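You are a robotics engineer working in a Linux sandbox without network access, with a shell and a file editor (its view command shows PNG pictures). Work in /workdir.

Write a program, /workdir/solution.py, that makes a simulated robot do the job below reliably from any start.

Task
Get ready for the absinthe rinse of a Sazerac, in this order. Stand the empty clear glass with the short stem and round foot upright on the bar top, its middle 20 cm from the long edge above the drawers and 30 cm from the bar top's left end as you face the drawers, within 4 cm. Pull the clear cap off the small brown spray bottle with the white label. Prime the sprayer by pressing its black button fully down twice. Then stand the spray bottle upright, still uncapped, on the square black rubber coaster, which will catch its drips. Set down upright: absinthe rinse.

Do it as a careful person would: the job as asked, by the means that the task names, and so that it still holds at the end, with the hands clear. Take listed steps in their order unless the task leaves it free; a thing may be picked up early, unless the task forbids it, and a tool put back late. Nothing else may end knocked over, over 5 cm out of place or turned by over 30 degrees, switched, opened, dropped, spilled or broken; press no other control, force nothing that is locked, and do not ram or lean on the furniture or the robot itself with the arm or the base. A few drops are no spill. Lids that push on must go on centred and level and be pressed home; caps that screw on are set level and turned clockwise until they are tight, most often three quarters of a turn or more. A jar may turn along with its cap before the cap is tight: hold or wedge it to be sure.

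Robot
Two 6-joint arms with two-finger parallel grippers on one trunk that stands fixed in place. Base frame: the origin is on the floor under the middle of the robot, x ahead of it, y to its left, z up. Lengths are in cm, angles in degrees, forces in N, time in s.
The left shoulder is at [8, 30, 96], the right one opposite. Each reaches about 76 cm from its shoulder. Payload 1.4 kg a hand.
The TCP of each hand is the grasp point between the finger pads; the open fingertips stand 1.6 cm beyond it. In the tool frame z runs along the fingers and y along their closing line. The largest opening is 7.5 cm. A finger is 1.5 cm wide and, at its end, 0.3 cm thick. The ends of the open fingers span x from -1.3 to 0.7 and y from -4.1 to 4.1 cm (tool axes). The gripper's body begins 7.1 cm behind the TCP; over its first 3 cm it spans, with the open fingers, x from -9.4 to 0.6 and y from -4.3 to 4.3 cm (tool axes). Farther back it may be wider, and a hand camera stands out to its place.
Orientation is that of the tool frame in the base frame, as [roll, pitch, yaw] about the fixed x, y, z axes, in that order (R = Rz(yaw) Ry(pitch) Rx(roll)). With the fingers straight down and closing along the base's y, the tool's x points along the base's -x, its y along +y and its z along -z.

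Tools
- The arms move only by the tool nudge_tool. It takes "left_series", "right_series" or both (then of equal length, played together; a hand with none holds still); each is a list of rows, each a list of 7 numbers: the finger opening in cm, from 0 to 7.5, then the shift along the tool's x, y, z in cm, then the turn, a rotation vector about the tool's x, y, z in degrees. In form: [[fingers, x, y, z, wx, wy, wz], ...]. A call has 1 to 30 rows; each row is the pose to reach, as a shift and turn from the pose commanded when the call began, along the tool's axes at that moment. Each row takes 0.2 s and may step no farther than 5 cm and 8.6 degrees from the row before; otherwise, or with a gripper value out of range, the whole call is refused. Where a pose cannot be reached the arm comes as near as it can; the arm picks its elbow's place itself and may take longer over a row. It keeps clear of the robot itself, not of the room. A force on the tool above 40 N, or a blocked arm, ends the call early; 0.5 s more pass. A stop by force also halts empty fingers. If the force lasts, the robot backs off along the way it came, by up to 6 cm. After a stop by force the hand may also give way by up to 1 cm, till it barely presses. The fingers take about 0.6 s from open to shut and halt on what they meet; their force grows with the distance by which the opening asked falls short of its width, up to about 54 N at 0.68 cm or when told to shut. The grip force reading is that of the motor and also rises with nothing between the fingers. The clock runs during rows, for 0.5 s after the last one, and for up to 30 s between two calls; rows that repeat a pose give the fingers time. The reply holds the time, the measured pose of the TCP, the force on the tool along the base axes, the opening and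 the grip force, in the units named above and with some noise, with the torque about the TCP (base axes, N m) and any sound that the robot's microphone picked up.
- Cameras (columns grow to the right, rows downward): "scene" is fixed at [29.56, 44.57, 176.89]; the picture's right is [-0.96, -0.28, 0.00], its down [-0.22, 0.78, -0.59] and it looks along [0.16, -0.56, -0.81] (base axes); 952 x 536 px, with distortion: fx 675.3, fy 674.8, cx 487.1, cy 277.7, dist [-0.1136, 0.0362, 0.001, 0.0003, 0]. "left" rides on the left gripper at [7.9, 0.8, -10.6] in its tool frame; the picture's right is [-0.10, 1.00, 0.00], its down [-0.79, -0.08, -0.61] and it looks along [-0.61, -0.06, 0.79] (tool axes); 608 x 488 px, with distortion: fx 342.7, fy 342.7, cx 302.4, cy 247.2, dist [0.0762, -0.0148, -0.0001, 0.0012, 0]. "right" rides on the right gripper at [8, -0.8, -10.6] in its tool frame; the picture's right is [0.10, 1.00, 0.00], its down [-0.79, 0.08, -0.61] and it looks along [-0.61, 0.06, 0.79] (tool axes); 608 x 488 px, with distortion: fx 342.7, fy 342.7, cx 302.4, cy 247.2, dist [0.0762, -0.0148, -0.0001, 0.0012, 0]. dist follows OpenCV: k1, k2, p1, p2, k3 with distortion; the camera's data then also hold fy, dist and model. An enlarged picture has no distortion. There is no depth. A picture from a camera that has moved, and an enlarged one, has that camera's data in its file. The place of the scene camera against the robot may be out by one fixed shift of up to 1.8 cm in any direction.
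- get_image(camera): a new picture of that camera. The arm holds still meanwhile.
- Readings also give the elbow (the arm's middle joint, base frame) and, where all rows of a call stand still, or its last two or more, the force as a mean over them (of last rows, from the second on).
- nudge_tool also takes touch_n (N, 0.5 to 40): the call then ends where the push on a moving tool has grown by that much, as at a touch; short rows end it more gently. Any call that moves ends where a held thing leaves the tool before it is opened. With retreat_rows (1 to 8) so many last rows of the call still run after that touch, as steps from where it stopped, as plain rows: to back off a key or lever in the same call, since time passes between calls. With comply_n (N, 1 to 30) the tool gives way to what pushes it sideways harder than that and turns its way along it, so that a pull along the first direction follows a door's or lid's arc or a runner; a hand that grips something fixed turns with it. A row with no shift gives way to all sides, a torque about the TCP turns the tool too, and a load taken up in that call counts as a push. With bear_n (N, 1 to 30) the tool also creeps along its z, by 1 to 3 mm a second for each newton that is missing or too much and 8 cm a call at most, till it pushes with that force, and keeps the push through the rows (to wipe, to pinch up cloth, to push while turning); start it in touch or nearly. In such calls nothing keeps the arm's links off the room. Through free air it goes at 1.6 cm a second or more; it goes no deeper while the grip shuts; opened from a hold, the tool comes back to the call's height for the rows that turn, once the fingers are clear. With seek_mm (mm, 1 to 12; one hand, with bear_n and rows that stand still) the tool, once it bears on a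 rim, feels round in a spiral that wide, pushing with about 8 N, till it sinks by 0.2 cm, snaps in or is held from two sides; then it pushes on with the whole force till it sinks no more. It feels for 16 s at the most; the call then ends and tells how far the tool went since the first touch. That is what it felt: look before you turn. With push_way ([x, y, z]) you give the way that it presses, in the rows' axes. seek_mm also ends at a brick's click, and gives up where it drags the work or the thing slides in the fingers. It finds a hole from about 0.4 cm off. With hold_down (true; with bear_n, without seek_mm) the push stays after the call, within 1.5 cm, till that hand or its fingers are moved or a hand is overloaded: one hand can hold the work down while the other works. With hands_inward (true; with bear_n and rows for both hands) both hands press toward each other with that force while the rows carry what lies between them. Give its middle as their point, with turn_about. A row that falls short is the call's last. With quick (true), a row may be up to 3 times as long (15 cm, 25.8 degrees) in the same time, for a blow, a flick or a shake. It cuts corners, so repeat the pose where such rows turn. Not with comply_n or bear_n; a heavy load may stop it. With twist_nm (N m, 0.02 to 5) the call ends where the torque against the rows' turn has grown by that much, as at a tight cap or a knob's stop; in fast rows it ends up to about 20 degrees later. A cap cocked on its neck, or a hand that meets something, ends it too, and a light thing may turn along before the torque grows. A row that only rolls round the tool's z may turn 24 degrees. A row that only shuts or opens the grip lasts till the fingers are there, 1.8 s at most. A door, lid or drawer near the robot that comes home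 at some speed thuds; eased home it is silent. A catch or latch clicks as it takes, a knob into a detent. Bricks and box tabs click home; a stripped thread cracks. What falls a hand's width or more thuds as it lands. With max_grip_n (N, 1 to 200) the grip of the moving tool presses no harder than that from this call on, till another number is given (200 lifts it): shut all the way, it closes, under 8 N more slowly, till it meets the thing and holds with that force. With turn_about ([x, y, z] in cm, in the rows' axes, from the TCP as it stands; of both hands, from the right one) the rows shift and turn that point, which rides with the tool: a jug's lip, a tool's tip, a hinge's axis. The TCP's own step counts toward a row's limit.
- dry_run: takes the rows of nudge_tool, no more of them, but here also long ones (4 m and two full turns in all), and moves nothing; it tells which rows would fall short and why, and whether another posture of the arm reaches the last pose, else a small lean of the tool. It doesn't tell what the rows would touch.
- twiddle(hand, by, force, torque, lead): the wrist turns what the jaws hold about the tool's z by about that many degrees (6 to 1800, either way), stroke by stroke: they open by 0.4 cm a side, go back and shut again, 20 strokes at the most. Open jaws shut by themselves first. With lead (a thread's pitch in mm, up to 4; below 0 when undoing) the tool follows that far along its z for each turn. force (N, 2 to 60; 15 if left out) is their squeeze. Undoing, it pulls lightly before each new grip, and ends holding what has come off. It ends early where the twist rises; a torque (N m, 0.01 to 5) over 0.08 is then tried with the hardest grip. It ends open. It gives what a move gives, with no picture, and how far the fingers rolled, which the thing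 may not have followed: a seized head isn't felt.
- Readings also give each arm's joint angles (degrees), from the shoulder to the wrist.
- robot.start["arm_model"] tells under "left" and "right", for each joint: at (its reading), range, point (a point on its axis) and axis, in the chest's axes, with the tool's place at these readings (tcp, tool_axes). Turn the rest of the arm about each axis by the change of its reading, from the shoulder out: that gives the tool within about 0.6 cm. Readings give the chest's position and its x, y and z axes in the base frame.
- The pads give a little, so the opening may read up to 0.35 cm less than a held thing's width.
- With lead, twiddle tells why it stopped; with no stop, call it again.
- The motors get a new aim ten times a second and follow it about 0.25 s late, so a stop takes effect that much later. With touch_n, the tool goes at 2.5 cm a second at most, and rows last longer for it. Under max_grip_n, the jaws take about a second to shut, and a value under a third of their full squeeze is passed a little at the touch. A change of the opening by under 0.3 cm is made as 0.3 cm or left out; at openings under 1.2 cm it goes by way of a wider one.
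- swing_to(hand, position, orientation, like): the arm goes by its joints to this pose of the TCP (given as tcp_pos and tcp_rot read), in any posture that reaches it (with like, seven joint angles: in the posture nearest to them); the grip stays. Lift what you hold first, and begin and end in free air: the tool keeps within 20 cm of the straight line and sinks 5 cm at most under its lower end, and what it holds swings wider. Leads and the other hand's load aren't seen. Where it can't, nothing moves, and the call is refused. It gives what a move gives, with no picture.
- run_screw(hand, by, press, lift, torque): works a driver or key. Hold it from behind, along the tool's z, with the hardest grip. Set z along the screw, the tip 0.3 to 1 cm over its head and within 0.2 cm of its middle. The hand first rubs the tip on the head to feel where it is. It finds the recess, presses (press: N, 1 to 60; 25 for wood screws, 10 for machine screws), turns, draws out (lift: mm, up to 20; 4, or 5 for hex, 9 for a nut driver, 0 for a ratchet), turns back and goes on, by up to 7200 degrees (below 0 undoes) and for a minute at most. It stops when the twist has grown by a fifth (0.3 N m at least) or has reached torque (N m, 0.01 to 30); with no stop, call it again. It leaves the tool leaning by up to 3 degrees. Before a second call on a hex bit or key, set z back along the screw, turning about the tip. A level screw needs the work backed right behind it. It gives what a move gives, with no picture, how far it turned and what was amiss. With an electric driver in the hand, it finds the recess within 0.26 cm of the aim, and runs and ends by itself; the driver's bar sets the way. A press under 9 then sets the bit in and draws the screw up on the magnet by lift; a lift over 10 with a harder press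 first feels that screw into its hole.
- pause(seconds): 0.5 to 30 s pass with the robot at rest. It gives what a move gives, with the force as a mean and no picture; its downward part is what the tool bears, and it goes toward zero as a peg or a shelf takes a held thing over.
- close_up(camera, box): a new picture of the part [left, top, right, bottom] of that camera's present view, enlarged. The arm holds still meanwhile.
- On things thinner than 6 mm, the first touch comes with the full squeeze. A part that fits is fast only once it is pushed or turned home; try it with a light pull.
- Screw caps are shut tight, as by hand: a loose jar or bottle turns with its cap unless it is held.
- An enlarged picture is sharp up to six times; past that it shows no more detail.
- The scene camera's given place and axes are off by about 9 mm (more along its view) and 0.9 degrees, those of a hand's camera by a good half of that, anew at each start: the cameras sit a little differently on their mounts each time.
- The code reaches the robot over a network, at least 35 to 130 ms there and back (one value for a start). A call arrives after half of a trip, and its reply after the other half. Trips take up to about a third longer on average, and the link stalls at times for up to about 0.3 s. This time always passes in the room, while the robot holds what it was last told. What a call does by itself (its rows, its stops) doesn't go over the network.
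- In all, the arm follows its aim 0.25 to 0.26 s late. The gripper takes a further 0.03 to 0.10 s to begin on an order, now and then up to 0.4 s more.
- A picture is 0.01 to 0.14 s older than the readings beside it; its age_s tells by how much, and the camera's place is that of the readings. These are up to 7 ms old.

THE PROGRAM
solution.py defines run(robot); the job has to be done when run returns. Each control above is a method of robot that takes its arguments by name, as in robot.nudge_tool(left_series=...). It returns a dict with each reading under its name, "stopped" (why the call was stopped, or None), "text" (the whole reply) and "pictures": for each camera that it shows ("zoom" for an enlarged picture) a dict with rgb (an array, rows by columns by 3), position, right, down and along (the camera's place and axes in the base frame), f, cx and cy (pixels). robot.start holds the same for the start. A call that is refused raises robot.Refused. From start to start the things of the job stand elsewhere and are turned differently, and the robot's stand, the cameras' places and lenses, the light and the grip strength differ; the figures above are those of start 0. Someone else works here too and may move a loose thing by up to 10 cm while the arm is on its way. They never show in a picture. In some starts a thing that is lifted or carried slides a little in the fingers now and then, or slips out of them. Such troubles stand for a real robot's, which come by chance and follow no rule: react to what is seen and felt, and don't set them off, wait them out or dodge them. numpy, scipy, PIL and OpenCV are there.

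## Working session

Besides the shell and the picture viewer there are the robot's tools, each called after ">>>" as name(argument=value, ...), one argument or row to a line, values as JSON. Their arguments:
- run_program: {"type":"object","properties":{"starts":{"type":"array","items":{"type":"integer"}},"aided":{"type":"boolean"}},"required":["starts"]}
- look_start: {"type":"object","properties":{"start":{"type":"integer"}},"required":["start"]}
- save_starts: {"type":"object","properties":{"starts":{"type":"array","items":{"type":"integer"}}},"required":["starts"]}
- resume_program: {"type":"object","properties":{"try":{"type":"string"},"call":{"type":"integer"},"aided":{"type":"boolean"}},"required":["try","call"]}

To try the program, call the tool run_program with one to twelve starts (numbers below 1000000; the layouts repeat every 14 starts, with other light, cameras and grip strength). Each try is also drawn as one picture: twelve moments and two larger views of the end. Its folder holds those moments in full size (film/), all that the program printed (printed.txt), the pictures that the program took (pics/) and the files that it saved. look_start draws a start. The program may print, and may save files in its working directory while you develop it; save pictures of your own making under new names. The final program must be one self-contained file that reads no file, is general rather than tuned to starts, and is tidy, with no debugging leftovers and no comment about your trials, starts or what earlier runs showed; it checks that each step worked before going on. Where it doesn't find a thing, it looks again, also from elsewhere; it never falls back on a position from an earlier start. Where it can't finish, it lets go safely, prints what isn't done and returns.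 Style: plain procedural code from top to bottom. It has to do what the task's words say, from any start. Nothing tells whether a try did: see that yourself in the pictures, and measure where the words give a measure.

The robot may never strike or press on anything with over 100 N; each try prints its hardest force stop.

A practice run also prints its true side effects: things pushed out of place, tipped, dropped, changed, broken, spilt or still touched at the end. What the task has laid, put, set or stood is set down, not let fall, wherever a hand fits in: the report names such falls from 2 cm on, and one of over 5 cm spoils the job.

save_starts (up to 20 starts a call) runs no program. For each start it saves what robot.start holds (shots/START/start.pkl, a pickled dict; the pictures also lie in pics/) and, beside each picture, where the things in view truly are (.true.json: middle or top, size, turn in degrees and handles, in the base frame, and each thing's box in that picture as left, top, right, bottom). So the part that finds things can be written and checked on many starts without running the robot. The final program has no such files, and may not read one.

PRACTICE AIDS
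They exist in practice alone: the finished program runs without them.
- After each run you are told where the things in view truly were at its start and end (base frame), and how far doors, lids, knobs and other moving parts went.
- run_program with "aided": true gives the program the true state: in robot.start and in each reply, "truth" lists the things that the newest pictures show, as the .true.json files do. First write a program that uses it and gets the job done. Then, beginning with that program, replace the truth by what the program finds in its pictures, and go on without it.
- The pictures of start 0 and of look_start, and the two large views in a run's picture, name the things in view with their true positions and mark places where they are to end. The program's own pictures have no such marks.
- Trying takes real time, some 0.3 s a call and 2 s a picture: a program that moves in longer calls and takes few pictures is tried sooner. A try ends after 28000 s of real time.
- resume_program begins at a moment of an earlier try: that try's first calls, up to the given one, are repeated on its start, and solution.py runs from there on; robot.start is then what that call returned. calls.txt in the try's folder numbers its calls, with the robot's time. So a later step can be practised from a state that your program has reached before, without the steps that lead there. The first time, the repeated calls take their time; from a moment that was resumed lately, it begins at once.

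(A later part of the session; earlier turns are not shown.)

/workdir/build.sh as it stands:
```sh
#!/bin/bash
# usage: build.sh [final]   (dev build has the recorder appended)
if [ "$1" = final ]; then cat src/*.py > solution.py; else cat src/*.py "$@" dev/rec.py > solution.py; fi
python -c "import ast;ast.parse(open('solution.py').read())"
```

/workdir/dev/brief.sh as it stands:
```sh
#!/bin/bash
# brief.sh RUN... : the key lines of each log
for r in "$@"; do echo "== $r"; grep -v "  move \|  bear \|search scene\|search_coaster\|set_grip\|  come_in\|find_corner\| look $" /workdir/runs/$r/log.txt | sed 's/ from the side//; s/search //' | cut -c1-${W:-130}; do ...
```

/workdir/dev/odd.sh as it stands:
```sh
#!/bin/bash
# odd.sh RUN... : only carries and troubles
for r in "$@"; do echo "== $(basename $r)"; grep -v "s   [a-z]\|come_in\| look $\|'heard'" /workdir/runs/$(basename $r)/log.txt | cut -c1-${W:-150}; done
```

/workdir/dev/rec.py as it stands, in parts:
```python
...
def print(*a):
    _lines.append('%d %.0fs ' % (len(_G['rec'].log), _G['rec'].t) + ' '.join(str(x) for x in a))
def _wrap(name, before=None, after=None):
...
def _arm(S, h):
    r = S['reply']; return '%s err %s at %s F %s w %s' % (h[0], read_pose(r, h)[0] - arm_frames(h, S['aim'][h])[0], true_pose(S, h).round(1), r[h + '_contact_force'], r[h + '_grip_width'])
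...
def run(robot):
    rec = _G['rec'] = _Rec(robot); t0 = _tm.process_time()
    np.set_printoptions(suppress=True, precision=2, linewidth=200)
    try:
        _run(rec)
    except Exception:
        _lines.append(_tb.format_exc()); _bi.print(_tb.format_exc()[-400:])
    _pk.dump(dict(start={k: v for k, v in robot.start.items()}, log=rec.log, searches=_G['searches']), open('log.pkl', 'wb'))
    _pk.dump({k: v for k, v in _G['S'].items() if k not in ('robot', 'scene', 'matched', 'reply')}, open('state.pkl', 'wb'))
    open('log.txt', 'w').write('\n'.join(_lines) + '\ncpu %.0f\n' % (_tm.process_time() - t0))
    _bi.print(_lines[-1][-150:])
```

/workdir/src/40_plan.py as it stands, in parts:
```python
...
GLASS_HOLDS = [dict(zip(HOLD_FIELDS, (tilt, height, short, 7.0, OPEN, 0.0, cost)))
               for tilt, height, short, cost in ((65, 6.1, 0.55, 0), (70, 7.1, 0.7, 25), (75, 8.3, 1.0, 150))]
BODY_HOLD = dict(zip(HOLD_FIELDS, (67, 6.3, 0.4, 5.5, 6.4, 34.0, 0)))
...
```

>>> run_program(
  starts=[56,57,58,59,60,61,62,63],
)

```text
start 56: the program crashed; ended at 0 s after 0 calls; force stops 0; side effects: none; picture: runs/013_start56/film.png
truly, at the start (base frame, cm): footed glass middle [66.8, -8.4, 98.8], turned 116.0 degrees; bar top top [74.8, -10.0, 93.0], turned -90.0 degrees; absinthe atomiser middle [47.6, 6.7, 98.2], turned -47.0 degrees; atomiser button middle [47.6, 6.7, 104.3], slid to -0.0 (shut 0.0, open 0.4); rubber coaster middle [43.5, -9.6, 93.2], turned 52.0 degrees; atomiser cap middle [47.6, 6.7, 104.1], turned -47.0 degrees; top left bar cupboard drawer middle [62.1, 20.0, 77.7], slid to 0.0 (shut 0.0, open 45.5)
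truly, at the end (base frame, cm): footed glass middle [66.8, -8.4, 98.8], turned 116.0 degrees; bar top top [74.8, -10.0, 93.0], turned -90.0 degrees; absinthe atomiser middle [47.6, 6.7, 98.2], turned -47.0 degrees; atomiser button middle [47.6, 6.7, 104.3], slid to -0.0 (shut 0.0, open 0.4); rubber coaster middle [43.5, -9.6, 93.2], turned 52.0 degrees; atomiser cap middle [47.6, 6.7, 104.1], turned -47.0 degrees; top left bar cupboard drawer middle [62.1, 20.0, 77.7], slid to 0.0 (shut 0.0, open 45.5)
truly, parts that move: atomiser button slides from 0 (shut) to 4 (open) mm: -0 at the start, -0 to -0 on the way, -0 at the end; top left bar cupboard drawer slides from 0 (shut) to 455 (open) mm: 0 at the start, 0 to 0 on the way, 0 at the end
Traceback (most recent call last):
  File "solution.py", line 1304, in <module>
    _wrap('come_in', before=lambda S, h, n, hold, y, **k: '%s %s t%d y%d' % (h, n, hold['tilt'], y), after=lambda r, S, h, *a, **k: _arm(S, h))
    ~~~~~^^^^^^^^^^^^^^^^^^^^^^^^^^^^^^^^^^^^^^^^^^^^^^^^^^^^^^^^^^^^^^^^^^^^^^^^^^^^^^^^^^^^^^^^^^^^^^^^^^^^^^^^^^^^^^^^^^^^^^^^^^^^^^^^^^^^^^
  File "solution.py", line 1284, in _wrap
    f = globals()[name]
        ~~~~~~~~~^^^^^^
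KeyError: 'come_in'

start 57: the program crashed; ended at 0 s after 0 calls; force stops 0; side effects: none; picture: runs/013_start57/film.png
truly, at the start (base frame, cm): footed glass middle [61.6, 0.0, 98.8], turned -18.0 degrees; bar top top [74.8, -5.0, 93.0], turned -90.0 degrees; absinthe atomiser middle [53.9, 18.3, 98.2], turned -97.0 degrees; atomiser button middle [53.9, 18.3, 104.3], slid to -0.0 (shut 0.0, open 0.4); rubber coaster middle [44.9, 0.1, 93.2], turned 14.0 degrees; atomiser cap middle [53.9, 18.3, 104.1], turned -97.0 degrees; top left bar cupboard drawer middle [62.1, 25.0, 77.7], slid to 0.0 (shut 0.0, open 45.5)
truly, at the end (base frame, cm): footed glass middle [61.6, 0.0, 98.8], turned -18.0 degrees; bar top top [74.8, -5.0, 93.0], turned -90.0 degrees; absinthe atomiser middle [53.9, 18.3, 98.2], turned -97.0 degrees; atomiser button middle [53.9, 18.3, 104.3], slid to -0.0 (shut 0.0, open 0.4); rubber coaster middle [44.9, 0.1, 93.2], turned 14.0 degrees; atomiser cap middle [53.9, 18.3, 104.1], turned -97.0 degrees; top left bar cupboard drawer middle [62.1, 25.0, 77.7], slid to 0.0 (shut 0.0, open 45.5)
truly, parts that move: atomiser button slides from 0 (shut) to 4 (open) mm: -0 at the start, -0 to -0 on the way, -0 at the end; top left bar cupboard drawer slides from 0 (shut) to 455 (open) mm: 0 at the start, 0 to 0 on the way, 0 at the end
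Traceback (most recent call last):
  File "solution.py", line 1304, in <module>
    _wrap('come_in', before=lambda S, h, n, hold, y, **k: '%s %s t%d y%d' % (h, n, hold['tilt'], y), after=lambda r, S, h, *a, **k: _arm(S, h))
    ~~~~~^^^^^^^^^^^^^^^^^^^^^^^^^^^^^^^^^^^^^^^^^^^^^^^^^^^^^^^^^^^^^^^^^^^^^^^^^^^^^^^^^^^^^^^^^^^^^^^^^^^^^^^^^^^^^^^^^^^^^^^^^^^^^^^^^^^^^^
  File "solution.py", line 1284, in _wrap
    f = globals()[name]
        ~~~~~~~~~^^^^^^
KeyError: 'come_in'

start 58: the program crashed; ended at 0 s after 0 calls; force stops 0; side effects: none; picture: runs/013_start58/film.png
truly, at the start (base frame, cm): footed glass middle [74.0, 4.7, 98.8], turned -138.0 degrees; bar top top [69.8, 0.0, 93.0], turned -90.0 degrees; absinthe atomiser middle [62.0, 22.1, 98.2], turned -119.0 degrees; atomiser button middle [62.0, 22.1, 104.3], slid to -0.0 (shut 0.0, open 0.4); rubber coaster middle [51.0, 3.9, 93.2], turned -31.0 degrees; atomiser cap middle [62.0, 22.1, 104.1], turned -119.0 degrees; top left bar cupboard drawer middle [57.1, 30.0, 77.7], slid to 0.0 (shut 0.0, open 45.5)
truly, at the end (base frame, cm): footed glass middle [74.0, 4.7, 98.8], turned -138.0 degrees; bar top top [69.8, 0.0, 93.0], turned -90.0 degrees; absinthe atomiser middle [62.0, 22.1, 98.2], turned -119.0 degrees; atomiser button middle [62.0, 22.1, 104.3], slid to -0.0 (shut 0.0, open 0.4); rubber coaster middle [51.0, 3.9, 93.2], turned -31.0 degrees; atomiser cap middle [62.0, 22.1, 104.1], turned -119.0 degrees; top left bar cupboard drawer middle [57.1, 30.0, 77.7], slid to 0.0 (shut 0.0, open 45.5)
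truly, parts that move: atomiser button slides from 0 (shut) to 4 (open) mm: -0 at the start, -0 to -0 on the way, -0 at the end; top left bar cupboard drawer slides from 0 (shut) to 455 (open) mm: 0 at the start, 0 to 0 on the way, 0 at the end
Traceback (most recent call last):
  File "solution.py", line 1304, in <module>
    _wrap('come_in', before=lambda S, h, n, hold, y, **k: '%s %s t%d y%d' % (h, n, hold['tilt'], y), after=lambda r, S, h, *a, **k: _arm(S, h))
    ~~~~~^^^^^^^^^^^^^^^^^^^^^^^^^^^^^^^^^^^^^^^^^^^^^^^^^^^^^^^^^^^^^^^^^^^^^^^^^^^^^^^^^^^^^^^^^^^^^^^^^^^^^^^^^^^^^^^^^^^^^^^^^^^^^^^^^^^^^^
  File "solution.py", line 1284, in _wrap
    f = globals()[name]
        ~~~~~~~~~^^^^^^
KeyError: 'come_in'

start 59: the program crashed; ended at 0 s after 0 calls; force stops 0; side effects: none; picture: runs/013_start59/film.png
truly, at the start (base frame, cm): footed glass middle [57.7, -43.2, 98.8], turned 69.0 degrees; bar top top [74.8, -35.0, 93.0], turned -90.0 degrees; absinthe atomiser middle [52.7, -10.9, 98.2], turned 115.0 degrees; atomiser button middle [52.7, -10.9, 104.3], slid to -0.0 (shut 0.0, open 0.4); rubber coaster middle [56.3, -30.5, 93.2], turned 21.0 degrees; atomiser cap middle [52.7, -10.9, 104.1], turned 115.0 degrees
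truly, at the end (base frame, cm): footed glass middle [57.7, -43.2, 98.8], turned 69.0 degrees; bar top top [74.8, -35.0, 93.0], turned -90.0 degrees; absinthe atomiser middle [52.7, -10.9, 98.2], turned 115.0 degrees; atomiser button middle [52.7, -10.9, 104.3], slid to -0.0 (shut 0.0, open 0.4); rubber coaster middle [56.3, -30.5, 93.2], turned 21.0 degrees; atomiser cap middle [52.7, -10.9, 104.1], turned 115.0 degrees
truly, parts that move: atomiser button slides from 0 (shut) to 4 (open) mm: -0 at the start, -0 to -0 on the way, -0 at the end
Traceback (most recent call last):
  File "solution.py", line 1304, in <module>
    _wrap('come_in', before=lambda S, h, n, hold, y, **k: '%s %s t%d y%d' % (h, n, hold['tilt'], y), after=lambda r, S, h, *a, **k: _arm(S, h))
    ~~~~~^^^^^^^^^^^^^^^^^^^^^^^^^^^^^^^^^^^^^^^^^^^^^^^^^^^^^^^^^^^^^^^^^^^^^^^^^^^^^^^^^^^^^^^^^^^^^^^^^^^^^^^^^^^^^^^^^^^^^^^^^^^^^^^^^^^^^^
  File "solution.py", line 1284, in _wrap
    f = globals()[name]
        ~~~~~~~~~^^^^^^
KeyError: 'come_in'

start 60: the program crashed; ended at 0 s after 0 calls; force stops 0; side effects: none; picture: runs/013_start60/film.png
truly, at the start (base frame, cm): footed glass middle [50.8, -25.9, 98.8], turned -56.0 degrees; bar top top [69.8, -20.0, 93.0], turned -90.0 degrees; absinthe atomiser middle [67.1, -13.0, 98.2], turned -10.0 degrees; atomiser button middle [67.1, -13.0, 104.3], slid to -0.0 (shut 0.0, open 0.4); rubber coaster middle [38.9, -11.7, 93.2], turned -22.0 degrees; top left bar cupboard drawer middle [57.1, 10.0, 77.7], slid to 0.0 (shut 0.0, open 45.5); right bar cupboard drawer middle [57.1, -50.0, 77.7], slid to 0.0 (shut 0.0, open 45.5)
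truly, at the end (base frame, cm): footed glass middle [50.8, -25.9, 98.8], turned -56.0 degrees; bar top top [69.8, -20.0, 93.0], turned -90.0 degrees; absinthe atomiser middle [67.1, -13.0, 98.2], turned -10.0 degrees; atomiser button middle [67.1, -13.0, 104.3], slid to -0.0 (shut 0.0, open 0.4); rubber coaster middle [38.9, -11.7, 93.2], turned -22.0 degrees; top left bar cupboard drawer middle [57.1, 10.0, 77.7], slid to 0.0 (shut 0.0, open 45.5); right bar cupboard drawer middle [57.1, -50.0, 77.7], slid to 0.0 (shut 0.0, open 45.5)
truly, parts that move: atomiser button slides from 0 (shut) to 4 (open) mm: -0 at the start, -0 to -0 on the way, -0 at the end; top left bar cupboard drawer slides from 0 (shut) to 455 (open) mm: 0 at the start, 0 to 0 on the way, 0 at the end; right bar cupboard drawer slides from 0 (shut) to 455 (open) mm: 0 at the start, 0 to 0 on the way, 0 at the end
Traceback (most recent call last):
  File "solution.py", line 1304, in <module>
    _wrap('come_in', before=lambda S, h, n, hold, y, **k: '%s %s t%d y%d' % (h, n, hold['tilt'], y), after=lambda r, S, h, *a, **k: _arm(S, h))
    ~~~~~^^^^^^^^^^^^^^^^^^^^^^^^^^^^^^^^^^^^^^^^^^^^^^^^^^^^^^^^^^^^^^^^^^^^^^^^^^^^^^^^^^^^^^^^^^^^^^^^^^^^^^^^^^^^^^^^^^^^^^^^^^^^^^^^^^^^^^
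  File "solution.py", line 1284, in _wrap
    f = globals()[name]
        ~~~~~~~~~^^^^^^
KeyError: 'come_in'

start 61: the program crashed; ended at 0 s after 0 calls; force stops 0; side effects: none; picture: runs/013_start61/film.png
truly, at the start (base frame, cm): footed glass middle [66.8, -3.3, 98.8], turned 110.0 degrees; bar top top [69.8, -10.0, 93.0], turned -90.0 degrees; absinthe atomiser middle [61.4, 17.1, 98.2], turned 19.0 degrees; atomiser button middle [61.4, 17.1, 104.3], slid to -0.0 (shut 0.0, open 0.4); rubber coaster middle [41.7, -5.3, 93.2], turned 178.0 degrees; atomiser cap middle [61.4, 17.1, 104.1], turned 19.0 degrees; top left bar cupboard drawer middle [57.1, 20.0, 77.7], slid to 0.0 (shut 0.0, open 45.5); right bar cupboard drawer middle [57.1, -40.0, 77.7], slid to 0.0 (shut 0.0, open 45.5)
truly, at the end (base frame, cm): footed glass middle [66.8, -3.3, 98.8], turned 110.0 degrees; bar top top [69.8, -10.0, 93.0], turned -90.0 degrees; absinthe atomiser middle [61.4, 17.1, 98.2], turned 19.0 degrees; atomiser button middle [61.4, 17.1, 104.3], slid to -0.0 (shut 0.0, open 0.4); rubber coaster middle [41.7, -5.3, 93.2], turned 178.0 degrees; atomiser cap middle [61.4, 17.1, 104.1], turned 19.0 degrees; top left bar cupboard drawer middle [57.1, 20.0, 77.7], slid to 0.0 (shut 0.0, open 45.5); right bar cupboard drawer middle [57.1, -40.0, 77.7], slid to 0.0 (shut 0.0, open 45.5)
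truly, parts that move: atomiser button slides from 0 (shut) to 4 (open) mm: -0 at the start, -0 to -0 on the way, -0 at the end; top left bar cupboard drawer slides from 0 (shut) to 455 (open) mm: 0 at the start, 0 to 0 on the way, 0 at the end; right bar cupboard drawer slides from 0 (shut) to 455 (open) mm: 0 at the start, 0 to 0 on the way, 0 at the end
Traceback (most recent call last):
  File "solution.py", line 1304, in <module>
    _wrap('come_in', before=lambda S, h, n, hold, y, **k: '%s %s t%d y%d' % (h, n, hold['tilt'], y), after=lambda r, S, h, *a, **k: _arm(S, h))
    ~~~~~^^^^^^^^^^^^^^^^^^^^^^^^^^^^^^^^^^^^^^^^^^^^^^^^^^^^^^^^^^^^^^^^^^^^^^^^^^^^^^^^^^^^^^^^^^^^^^^^^^^^^^^^^^^^^^^^^^^^^^^^^^^^^^^^^^^^^^
  File "solution.py", line 1284, in _wrap
    f = globals()[name]
        ~~~~~~~~~^^^^^^
KeyError: 'come_in'

start 62: the program crashed; ended at 0 s after 0 calls; force stops 0; side effects: none; picture: runs/013_start62/film.png
truly, at the start (base frame, cm): footed glass middle [73.6, -5.5, 98.8], turned -172.0 degrees; bar top top [84.8, -15.0, 93.0], turned -90.0 degrees; absinthe atomiser middle [57.9, 4.2, 98.2], turned -127.0 degrees; atomiser button middle [57.9, 4.2, 104.3], slid to -0.0 (shut 0.0, open 0.4); rubber coaster middle [57.8, -8.5, 93.2], turned 118.0 degrees; atomiser cap middle [57.9, 4.2, 104.1], turned -127.0 degrees; top left bar cupboard drawer middle [72.1, 15.0, 77.7], slid to 0.0 (shut 0.0, open 45.5); second left bar cupboard drawer middle [72.1, 15.0, 63.4], slid to 0.0 (shut 0.0, open 45.5)
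truly, at the end (base frame, cm): footed glass middle [73.6, -5.5, 98.8], turned -172.0 degrees; bar top top [84.8, -15.0, 93.0], turned -90.0 degrees; absinthe atomiser middle [57.9, 4.2, 98.2], turned -127.0 degrees; atomiser button middle [57.9, 4.2, 104.3], slid to -0.0 (shut 0.0, open 0.4); rubber coaster middle [57.8, -8.5, 93.2], turned 118.0 degrees; atomiser cap middle [57.9, 4.2, 104.1], turned -127.0 degrees; top left bar cupboard drawer middle [72.1, 15.0, 77.7], slid to 0.0 (shut 0.0, open 45.5); second left bar cupboard drawer middle [72.1, 15.0, 63.4], slid to 0.0 (shut 0.0, open 45.5)
truly, parts that move: atomiser button slides from 0 (shut) to 4 (open) mm: -0 at the start, -0 to -0 on the way, -0 at the end; top left bar cupboard drawer slides from 0 (shut) to 455 (open) mm: 0 at the start, 0 to 0 on the way, 0 at the end; second left bar cupboard drawer slides from 0 (shut) to 455 (open) mm: 0 at the start, 0 to 0 on the way, 0 at the end
Traceback (most recent call last):
  File "solution.py", line 1304, in <module>
    _wrap('come_in', before=lambda S, h, n, hold, y, **k: '%s %s t%d y%d' % (h, n, hold['tilt'], y), after=lambda r, S, h, *a, **k: _arm(S, h))
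    ~~~~~^^^^^^^^^^^^^^^^^^^^^^^^^^^^^^^^^^^^^^^^^^^^^^^^^^^^^^^^^^^^^^^^^^^^^^^^^^^^^^^^^^^^^^^^^^^^^^^^^^^^^^^^^^^^^^^^^^^^^^^^^^^^^^^^^^^^^^
  File "solution.py", line 1284, in _wrap
    f = globals()[name]
        ~~~~~~~~~^^^^^^
KeyError: 'come_in'

start 63: the program crashed; ended at 0 s after 0 calls; force stops 0; side effects: none; picture: runs/013_start63/film.png
truly, at the start (base frame, cm): footed glass middle [66.5, -11.0, 98.8], turned 172.0 degrees; bar top top [74.8, -15.0, 93.0], turned -90.0 degrees; absinthe atomiser middle [53.3, -1.0, 98.2], turned 172.0 degrees; atomiser button middle [53.3, -1.0, 104.3], slid to -0.0 (shut 0.0, open 0.4); rubber coaster middle [49.7, -15.9, 93.2], turned -117.0 degrees; atomiser cap middle [53.3, -1.0, 104.1], turned 172.0 degrees; top left bar cupboard drawer middle [62.1, 15.0, 77.7], slid to 0.0 (shut 0.0, open 45.5)
truly, at the end (base frame, cm): footed glass middle [66.5, -11.0, 98.8], turned 172.0 degrees; bar top top [74.8, -15.0, 93.0], turned -90.0 degrees; absinthe atomiser middle [53.3, -1.0, 98.2], turned 172.0 degrees; atomiser button middle [53.3, -1.0, 104.3], slid to -0.0 (shut 0.0, open 0.4); rubber coaster middle [49.7, -15.9, 93.2], turned -117.0 degrees; atomiser cap middle [53.3, -1.0, 104.1], turned 172.0 degrees; top left bar cupboard drawer middle [62.1, 15.0, 77.7], slid to 0.0 (shut 0.0, open 45.5)
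truly, parts that move: atomiser button slides from 0 (shut) to 4 (open) mm: -0 at the start, -0 to -0 on the way, -0 at the end; top left bar cupboard drawer slides from 0 (shut) to 455 (open) mm: 0 at the start, 0 to 0 on the way, 0 at the end
Traceback (most recent call last):
  File "solution.py", line 1304, in <module>
    _wrap('come_in', before=lambda S, h, n, hold, y, **k: '%s %s t%d y%d' % (h, n, hold['tilt'], y), after=lambda r, S, h, *a, **k: _arm(S, h))
    ~~~~~^^^^^^^^^^^^^^^^^^^^^^^^^^^^^^^^^^^^^^^^^^^^^^^^^^^^^^^^^^^^^^^^^^^^^^^^^^^^^^^^^^^^^^^^^^^^^^^^^^^^^^^^^^^^^^^^^^^^^^^^^^^^^^^^^^^^^^
  File "solution.py", line 1284, in _wrap
    f = globals()[name]
        ~~~~~~~~~^^^^^^
KeyError: 'come_in'
```

```bash
cd /workdir && python - <<'E'
def sub(p,a,b):
    s=open(p).read(); assert s.count(a)==1,(p,a,s.count(a)); open(p,'w').write(s.replace(a,b))
s=open('dev/rec.py').read()
line=[l for l in s.split('\n') if l.startswith("_wrap('come_in'")][0]
sub('dev/rec.py',line,"""_wrap('come_down', before=lambda S, h, n, hold, y: '%s %s t%d y%d' % (h, n, hold['tilt'], y))
_wrap('come_opposite', before=lambda S, h, hold, y: '%s t%d y%d' % (h, hold['tilt'], y))
_wrap('go_in', after=lambda r, S, h, *a: _arm(S, h))""")
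sub('dev/rec.py',"_bi.print(_tb.format_exc()[-400:])","pass")
sub('src/40_plan.py',"""               for tilt, height, short, cost in ((65, 6.1, 0.55, 0), (70, 7.1, 0.7, 25), (75, 8.3, 1.0, 150))]""",
"""               for tilt, height, short, cost in ((65, 6.1, 0.55, 0), (70, 7.1, 0.7, 25), (75, 8.2, 0.9, 200),
                                                 (80, 9.1, 1.2, 500))]""")
E
sed -i 's/^python -c .*/python -c "import runpy;runpy.run_path(\\"solution.py\\")"/' build.sh; sed -i 's/come_in/come_down\\|come_opp/' dev/odd.sh; sed -i 's/  come_in/  go_in/' dev/brief.sh; ./build.sh && python dev/tplan.py 2 6:4 | cut -c1-200; grep -h calibrate runs/0{09,10,11,12}*/log.txt | sed 's/.* \([-0-9.]*\) *\]/\1/' | tr '\n' ' '
```

```text
2 True 7s g l t75 (74,5)y-20->(52,32)y41 | b l t67 (62,22)y51->(39,11)y19 | hold l y-90 d0 gap 0.3 | cap (44,-8) y29 | b r t67 (39,11)y51->(51,4)y26 
6:4 True 8s b l t67 (59,8)y-23->(57,37)y7 | g r t80 (75,-1)y22->(68,9)y32 | g l t65 (68,9)y-18->(67,20)y-9 | b l t67 (57,37)y7->(52,11)y-22 | hold r y91 d20 gap -0.2 | cap (54,26) y-5 | b r t67 (52,11
-0.73 -2.29 -0.76 -2.36 -0.14 0.35 1.27 -2.31 0.23  -3.37 -3.28 -1.38 -2.03 -2.81 -0.86 -1.24 2.32 0.39 
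```

>>> run_program(
  starts=[56,57,58,59,60,61,62,63],
)

```text
start 56: the program ran to its end; ended at 405 s after 241 calls; force stops 0; side effects: none; picture: runs/014_start56/film.png
truly, at the start (base frame, cm): footed glass middle [66.8, -8.4, 98.8], turned 116.0 degrees; bar top top [74.8, -10.0, 93.0], turned -90.0 degrees; absinthe atomiser middle [47.6, 6.7, 98.2], turned -47.0 degrees; atomiser button middle [47.6, 6.7, 104.3], slid to -0.0 (shut 0.0, open 0.4); rubber coaster middle [43.5, -9.6, 93.2], turned 52.0 degrees; atomiser cap middle [47.6, 6.7, 104.1], turned -47.0 degrees; top left bar cupboard drawer middle [62.1, 20.0, 77.7], slid to 0.0 (shut 0.0, open 45.5)
truly, at the end (base frame, cm): footed glass middle [57.7, 21.2, 98.8], turned -172.0 degrees; bar top top [74.8, -10.0, 93.0], turned -90.0 degrees; absinthe atomiser middle [43.4, -9.5, 98.7], turned -66.0 degrees; atomiser button middle [43.4, -9.5, 104.7], slid to -0.0 (shut 0.0, open 0.4); rubber coaster middle [43.5, -9.6, 93.2], turned 52.0 degrees; atomiser cap middle [47.5, 23.4, 94.1], turned 22.0 degrees
truly, parts that move: atomiser button slides from 0 (shut) to 4 (open) mm: -0 at the start, -0 to 4 on the way, -0 at the end; top left bar cupboard drawer slides from 0 (shut) to 455 (open) mm: 0 at the start, 0 to 0 on the way, 0 at the end; right bar cupboard drawer slides from 0 (shut) to 455 (open) mm: 0 at the start, 0 to 0 on the way, 0 at the end; second left bar cupboard drawer slides from 0 (shut) to 455 (open) mm: 0 at the start, 0 to 0 on the way, 0 at the end
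241 405s Done.

start 57: the program ran to its end; ended at 345 s after 227 calls; force stops 0; side effects: none; picture: runs/014_start57/film.png
truly, at the start (base frame, cm): footed glass middle [61.6, 0.0, 98.8], turned -18.0 degrees; bar top top [74.8, -5.0, 93.0], turned -90.0 degrees; absinthe atomiser middle [53.9, 18.3, 98.2], turned -97.0 degrees; atomiser button middle [53.9, 18.3, 104.3], slid to -0.0 (shut 0.0, open 0.4); rubber coaster middle [44.9, 0.1, 93.2], turned 14.0 degrees; atomiser cap middle [53.9, 18.3, 104.1], turned -97.0 degrees; top left bar cupboard drawer middle [62.1, 25.0, 77.7], slid to 0.0 (shut 0.0, open 45.5)
truly, at the end (base frame, cm): footed glass middle [56.9, 25.8, 98.8], turned -64.0 degrees; bar top top [74.8, -5.0, 93.0], turned -90.0 degrees; absinthe atomiser middle [44.4, 0.1, 98.7], turned -124.0 degrees; atomiser button middle [44.4, 0.1, 104.7], slid to -0.0 (shut 0.0, open 0.4); rubber coaster middle [44.9, 0.1, 93.2], turned 14.0 degrees; atomiser cap middle [46.9, 32.3, 94.1], turned -70.0 degrees
truly, parts that move: atomiser button slides from 0 (shut) to 4 (open) mm: -0 at the start, -0 to 4 on the way, -0 at the end; top left bar cupboard drawer slides from 0 (shut) to 455 (open) mm: 0 at the start, 0 to 0 on the way, 0 at the end; right bar cupboard drawer slides from 0 (shut) to 455 (open) mm: 0 at the start, 0 to 0 on the way, 0 at the end
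227 345s Done.

start 58: the program ran to its end; ended at 398 s after 259 calls; force stops 0; side effects: none; picture: runs/014_start58/film.png
truly, at the start (base frame, cm): footed glass middle [74.0, 4.7, 98.8], turned -138.0 degrees; bar top top [69.8, 0.0, 93.0], turned -90.0 degrees; absinthe atomiser middle [62.0, 22.1, 98.2], turned -119.0 degrees; atomiser button middle [62.0, 22.1, 104.3], slid to -0.0 (shut 0.0, open 0.4); rubber coaster middle [51.0, 3.9, 93.2], turned -31.0 degrees; atomiser cap middle [62.0, 22.1, 104.1], turned -119.0 degrees; top left bar cupboard drawer middle [57.1, 30.0, 77.7], slid to 0.0 (shut 0.0, open 45.5)
truly, at the end (base frame, cm): footed glass middle [52.6, 31.5, 98.8], turned -92.0 degrees; bar top top [69.8, 0.0, 93.0], turned -90.0 degrees; absinthe atomiser middle [50.5, 3.8, 98.7], turned -175.0 degrees; atomiser button middle [50.5, 3.8, 104.7], slid to -0.0 (shut 0.0, open 0.4); rubber coaster middle [51.0, 3.9, 93.2], turned -31.0 degrees; atomiser cap middle [44.3, -9.0, 94.1], turned 158.0 degrees
truly, parts that move: atomiser button slides from 0 (shut) to 4 (open) mm: -0 at the start, -0 to 4 on the way, -0 at the end; top left bar cupboard drawer slides from 0 (shut) to 455 (open) mm: 0 at the start, 0 to 0 on the way, 0 at the end; right bar cupboard drawer slides from 0 (shut) to 455 (open) mm: 0 at the start, 0 to 0 on the way, 0 at the end
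259 398s Done.

start 59: the program ran to its end; ended at 379 s after 248 calls; force stops 0; side effects: none; picture: runs/014_start59/film.png
truly, at the start (base frame, cm): footed glass middle [57.7, -43.2, 98.8], turned 69.0 degrees; bar top top [74.8, -35.0, 93.0], turned -90.0 degrees; absinthe atomiser middle [52.7, -10.9, 98.2], turned 115.0 degrees; atomiser button middle [52.7, -10.9, 104.3], slid to -0.0 (shut 0.0, open 0.4); rubber coaster middle [56.3, -30.5, 93.2], turned 21.0 degrees; atomiser cap middle [52.7, -10.9, 104.1], turned 115.0 degrees
truly, at the end (base frame, cm): footed glass middle [57.8, -3.9, 98.8], turned 114.0 degrees; bar top top [74.8, -35.0, 93.0], turned -90.0 degrees; absinthe atomiser middle [56.4, -30.5, 98.7], turned 97.0 degrees; atomiser button middle [56.4, -30.5, 104.7], slid to -0.0 (shut 0.0, open 0.4); rubber coaster middle [56.3, -30.5, 93.2], turned 21.0 degrees
truly, parts that move: atomiser button slides from 0 (shut) to 4 (open) mm: -0 at the start, -0 to 4 on the way, -0 at the end; top left bar cupboard drawer slides from 0 (shut) to 455 (open) mm: 0 at the start, 0 to 0 on the way, 0 at the end; gift box lid turns from 0 (shut) to 170 (open) degrees: -0 at the start, -0 to -0 on the way, -0 at the end
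248 378s Done.

start 60: the program ran to its end; ended at 361 s after 229 calls; force stops 0; side effects: none; picture: runs/014_start60/film.png
truly, at the start (base frame, cm): footed glass middle [50.8, -25.9, 98.8], turned -56.0 degrees; bar top top [69.8, -20.0, 93.0], turned -90.0 degrees; absinthe atomiser middle [67.1, -13.0, 98.2], turned -10.0 degrees; atomiser button middle [67.1, -13.0, 104.3], slid to -0.0 (shut 0.0, open 0.4); rubber coaster middle [38.9, -11.7, 93.2], turned -22.0 degrees; top left bar cupboard drawer middle [57.1, 10.0, 77.7], slid to 0.0 (shut 0.0, open 45.5); right bar cupboard drawer middle [57.1, -50.0, 77.7], slid to 0.0 (shut 0.0, open 45.5)
truly, at the end (base frame, cm): footed glass middle [52.1, 11.5, 98.8], turned 8.0 degrees; bar top top [69.8, -20.0, 93.0], turned -90.0 degrees; absinthe atomiser middle [38.3, -10.8, 98.7], turned -36.0 degrees; atomiser button middle [38.3, -10.8, 104.7], slid to -0.0 (shut 0.0, open 0.4); rubber coaster middle [38.9, -11.7, 93.2], turned -22.0 degrees; atomiser cap middle [43.9, 19.7, 94.1], turned 49.0 degrees
truly, parts that move: atomiser button slides from 0 (shut) to 4 (open) mm: -0 at the start, -0 to 4 on the way, -0 at the end; top left bar cupboard drawer slides from 0 (shut) to 455 (open) mm: 0 at the start, 0 to 0 on the way, 0 at the end; right bar cupboard drawer slides from 0 (shut) to 455 (open) mm: 0 at the start, 0 to 0 on the way, 0 at the end
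229 361s Done.

start 61: the program ran to its end; ended at 380 s after 247 calls; force stops 0; side effects: none; picture: runs/014_start61/film.png
truly, at the start (base frame, cm): footed glass middle [66.8, -3.3, 98.8], turned 110.0 degrees; bar top top [69.8, -10.0, 93.0], turned -90.0 degrees; absinthe atomiser middle [61.4, 17.1, 98.2], turned 19.0 degrees; atomiser button middle [61.4, 17.1, 104.3], slid to -0.0 (shut 0.0, open 0.4); rubber coaster middle [41.7, -5.3, 93.2], turned 178.0 degrees; atomiser cap middle [61.4, 17.1, 104.1], turned 19.0 degrees; top left bar cupboard drawer middle [57.1, 20.0, 77.7], slid to 0.0 (shut 0.0, open 45.5); right bar cupboard drawer middle [57.1, -40.0, 77.7], slid to 0.0 (shut 0.0, open 45.5)
truly, at the end (base frame, cm): footed glass middle [52.6, 21.6, 98.8], turned 159.0 degrees; bar top top [69.8, -10.0, 93.0], turned -90.0 degrees; absinthe atomiser middle [41.7, -4.6, 98.7], turned -15.0 degrees; atomiser button middle [41.7, -4.6, 104.7], slid to -0.0 (shut 0.0, open 0.4); rubber coaster middle [41.7, -5.3, 93.2], turned 178.0 degrees; atomiser cap middle [49.8, -32.3, 94.1], turned -106.0 degrees
truly, parts that move: atomiser button slides from 0 (shut) to 4 (open) mm: -0 at the start, -0 to 4 on the way, -0 at the end; top left bar cupboard drawer slides from 0 (shut) to 455 (open) mm: 0 at the start, 0 to 0 on the way, 0 at the end; right bar cupboard drawer slides from 0 (shut) to 455 (open) mm: 0 at the start, 0 to 0 on the way, 0 at the end
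247 379s Done.

start 62: the program ran to its end; ended at 216 s after 139 calls; force stops 0; side effects: atomiser tipped; picture: runs/014_start62/film.png
truly, at the start (base frame, cm): footed glass middle [73.6, -5.5, 98.8], turned -172.0 degrees; bar top top [84.8, -15.0, 93.0], turned -90.0 degrees; absinthe atomiser middle [57.9, 4.2, 98.2], turned -127.0 degrees; atomiser button middle [57.9, 4.2, 104.3], slid to -0.0 (shut 0.0, open 0.4); rubber coaster middle [57.8, -8.5, 93.2], turned 118.0 degrees; atomiser cap middle [57.9, 4.2, 104.1], turned -127.0 degrees; top left bar cupboard drawer middle [72.1, 15.0, 77.7], slid to 0.0 (shut 0.0, open 45.5); second left bar cupboard drawer middle [72.1, 15.0, 63.4], slid to 0.0 (shut 0.0, open 45.5)
truly, at the end (base frame, cm): footed glass middle [69.0, 10.7, 98.8], turned -142.0 degrees; bar top top [84.8, -15.0, 93.0], turned -90.0 degrees; absinthe atomiser middle [51.9, -17.4, 94.9], turned -55.0 degrees; atomiser button middle [57.5, -15.2, 94.9], slid to -0.0 (shut 0.0, open 0.4); rubber coaster middle [57.8, -8.5, 93.2], turned 118.0 degrees
truly, parts that move: atomiser button slides from 0 (shut) to 4 (open) mm: -0 at the start, -0 to -0 on the way, -0 at the end; top left bar cupboard drawer slides from 0 (shut) to 455 (open) mm: 0 at the start, 0 to 0 on the way, 0 at the end; second left bar cupboard drawer slides from 0 (shut) to 455 (open) mm: 0 at the start, 0 to 0 on the way, 0 at the end
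139 216s Not done: stand the glass in its place; pull the cap off; press the button twice; stand the bottle on the coaster.

start 63: the program ran to its end; ended at 301 s after 197 calls; force stops 0; side effects: none; picture: runs/014_start63/film.png
truly, at the start (base frame, cm): footed glass middle [66.5, -11.0, 98.8], turned 172.0 degrees; bar top top [74.8, -15.0, 93.0], turned -90.0 degrees; absinthe atomiser middle [53.3, -1.0, 98.2], turned 172.0 degrees; atomiser button middle [53.3, -1.0, 104.3], slid to -0.0 (shut 0.0, open 0.4); rubber coaster middle [49.7, -15.9, 93.2], turned -117.0 degrees; atomiser cap middle [53.3, -1.0, 104.1], turned 172.0 degrees; top left bar cupboard drawer middle [62.1, 15.0, 77.7], slid to 0.0 (shut 0.0, open 45.5)
truly, at the end (base frame, cm): footed glass middle [57.5, 16.4, 98.8], turned 172.0 degrees; bar top top [74.8, -15.0, 93.0], turned -90.0 degrees; absinthe atomiser middle [49.1, -15.2, 98.7], turned 140.0 degrees; atomiser button middle [49.1, -15.2, 104.7], slid to -0.0 (shut 0.0, open 0.4); rubber coaster middle [49.7, -15.9, 93.2], turned -117.0 degrees; atomiser cap middle [44.8, 8.6, 94.1], turned -149.0 degrees
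truly, parts that move: atomiser button slides from 0 (shut) to 4 (open) mm: -0 at the start, -0 to 4 on the way, -0 at the end; top left bar cupboard drawer slides from 0 (shut) to 455 (open) mm: 0 at the start, 0 to 0 on the way, 0 at the end; right bar cupboard drawer slides from 0 (shut) to 455 (open) mm: 0 at the start, 0 to 0 on the way, 0 at the end
197 301s Done.
```

```bash
cd /workdir; ls; ls runs | tail -20; wc -l src/*.py
```

```text
build.sh
cache
dev
pics
runs
shots
solution.py
src
start0
012_start52
012_start53
012_start54
012_start55
013_start56
013_start57
013_start58
013_start59
013_start60
013_start61
013_start62
013_start63
014_start56
014_start57
014_start58
014_start59
014_start60
014_start61
014_start62
014_start63
  252 src/10_base.py
   22 src/15_body.py
  236 src/20_camera.py
  143 src/30_find.py
  234 src/40_plan.py
  116 src/50_look.py
  259 src/60_job.py
 1262 total
```

```bash
cd /workdir; dev/odd.sh runs/014_start62; dev/brief.sh 014_start62 | tail -80
```

```text
== 014_start62
30 36s carry bottle left t67 [58.35  1.52] y-28 -> [ 51.04 -20.72] y-48
63 94s carry glass right t70 [73.52 -9.13] y7 -> [68.3   2.42] y27
68 106s Beginning the step anew: something has been moved.
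71 113s carry glass right t80 [ 78.49 -15.21] y1 -> [68.53  6.42] y30
139 216s Giving up: the bottle is nowhere to be seen as it should stand.
139 216s Not done: stand the glass in its place; pull the cap off; press the button twice; stand the bottle on the coaster.
cpu 38
== 014_start62
26 36s   calibrate 7 0.12 [ 0.36  0.63 -0.16  0.77  0.71 -0.23 -2.8 ]
30 36s carry bottle left t67 [58.35  1.52] y-28 -> [ 51.04 -20.72] y-48
30 36s come_down left bottle t67 y-28
36 55s   left bottle [61.   0.3 92.4] d [ 2.69 -1.23 -0.62] s 0.65 tool [ 8.52  0.61 18.  ]
38 58s   left bottle [59.   1.3 93.1] d [ 0.66 -0.22  0.09] s 1.00 tool [4.35 0.57 8.69]
41 61s   left bottle [58.9  1.3 93.1] d [-0.12  0.03  0.  ] s 1.05 tool [4.9  0.04 4.73]
47 68s   left bottle [58.8  1.2 94.9] d [-0.09 -0.05 -0.12] s 1.01 tool [ 5.75 -0.1   2.88]
47 68s   foot_height 1.84
50 71s   left bottle [52.6 -4.6 94.9] d [-0.12  0.02 -0.15] s 1.01 tool [ 5.79 -0.04  2.86]
50 71s   foot_height 1.80
53 74s   left bottle [ 51.4 -12.6  95.3] d [-0.1   0.01 -0.15] s 1.01 tool [ 5.81 -0.04  2.83]
53 74s   foot_height 2.19
55 78s   left bottle [ 51.  -20.5  95.4] d [-0.16  0.04 -0.15] s 1.00 tool [ 5.83 -0.06  2.78]
55 78s   foot_height 2.30
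63 94s carry glass right t70 [73.52 -9.13] y7 -> [68.3   2.42] y27
63 94s come_down right glass t70 y7
68 106s Beginning the step anew: something has been moved.
71 113s carry glass right t80 [ 78.49 -15.21] y1 -> [68.53  6.42] y30
71 113s come_down right glass t80 y1
77 125s   right glass [ 83.9 -16.9  94.7] d [ 5.44 -1.73  1.74] s 0.07 tool [17.96 -1.55 18.  ]
79 128s   right glass [ 77.9 -15.1  93.1] d [-0.62  0.07  0.06] s 0.65 tool [ 9.31 -0.09  9.1 ]
83 133s   right glass [ 78.2 -15.5  93.3] d [ 0.37 -0.39  0.28] s 0.62 tool [ 8.04 -0.47  5.78]
93 144s   right glass [ 79.6 -15.8  96.9] d [1.32 0.   0.73] s 0.61 tool [ 7.82 -0.07  3.91]
93 144s   foot_height 3.60
96 147s   right glass [76.5 -7.9 95.5] d [1.37 0.18 0.53] s 0.58 tool [ 7.92 -0.02  4.17]
96 147s   foot_height 2.13
99 150s   right glass [71.8  0.6 95.5] d [1.12 0.35 0.59] s 0.53 tool [7.91 0.08 3.93]
99 150s   foot_height 2.18
101 153s   right glass [69.5  7.  96.7] d [1.07 0.66 0.74] s 0.57 tool [7.8  0.05 3.88]
101 153s   foot_height 3.39
112 178s   left bottle [44.7 -8.5 93. ] d [-7.38 11.52  0.  ] s 0.32
115 183s   right bottle [ 48.2 -21.   93. ] d [-3.9  -0.97  0.  ] s 0.35
129 199s   left bottle [92.9 26.8 93. ] d [21.32 38.77  0.  ] s 0.18
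129 199s   left bottle [ 92.  -27.1  93. ] d [ 20.33 -15.2    0.  ] s 0.35
129 199s   left bottle [ 92.1 -49.5  93. ] d [ 20.5  -37.51   0.  ] s 0.33
129 199s   left bottle [94.2 -8.  93. ] d [22.61  3.94  0.  ] s 0.33
139 216s   right bottle [ 89.6 -56.5  93. ] d [ 17.98 -44.58   0.  ] s 0.28
139 216s   right bottle [ 91.3 -53.8  93. ] d [ 19.62 -41.85   0.  ] s 0.34
139 216s   right bottle [57.3 38.  93. ] d [-14.35  49.9    0.  ] s 0.29
139 216s   right bottle [80.7 34.  93. ] d [ 9.07 45.97  0.  ] s 0.28
139 216s Giving up: the bottle is nowhere to be seen as it should stand.
139 216s Not done: stand the glass in its place; pull the cap off; press the button twice; stand the bottle on the coaster.
cpu 38
```

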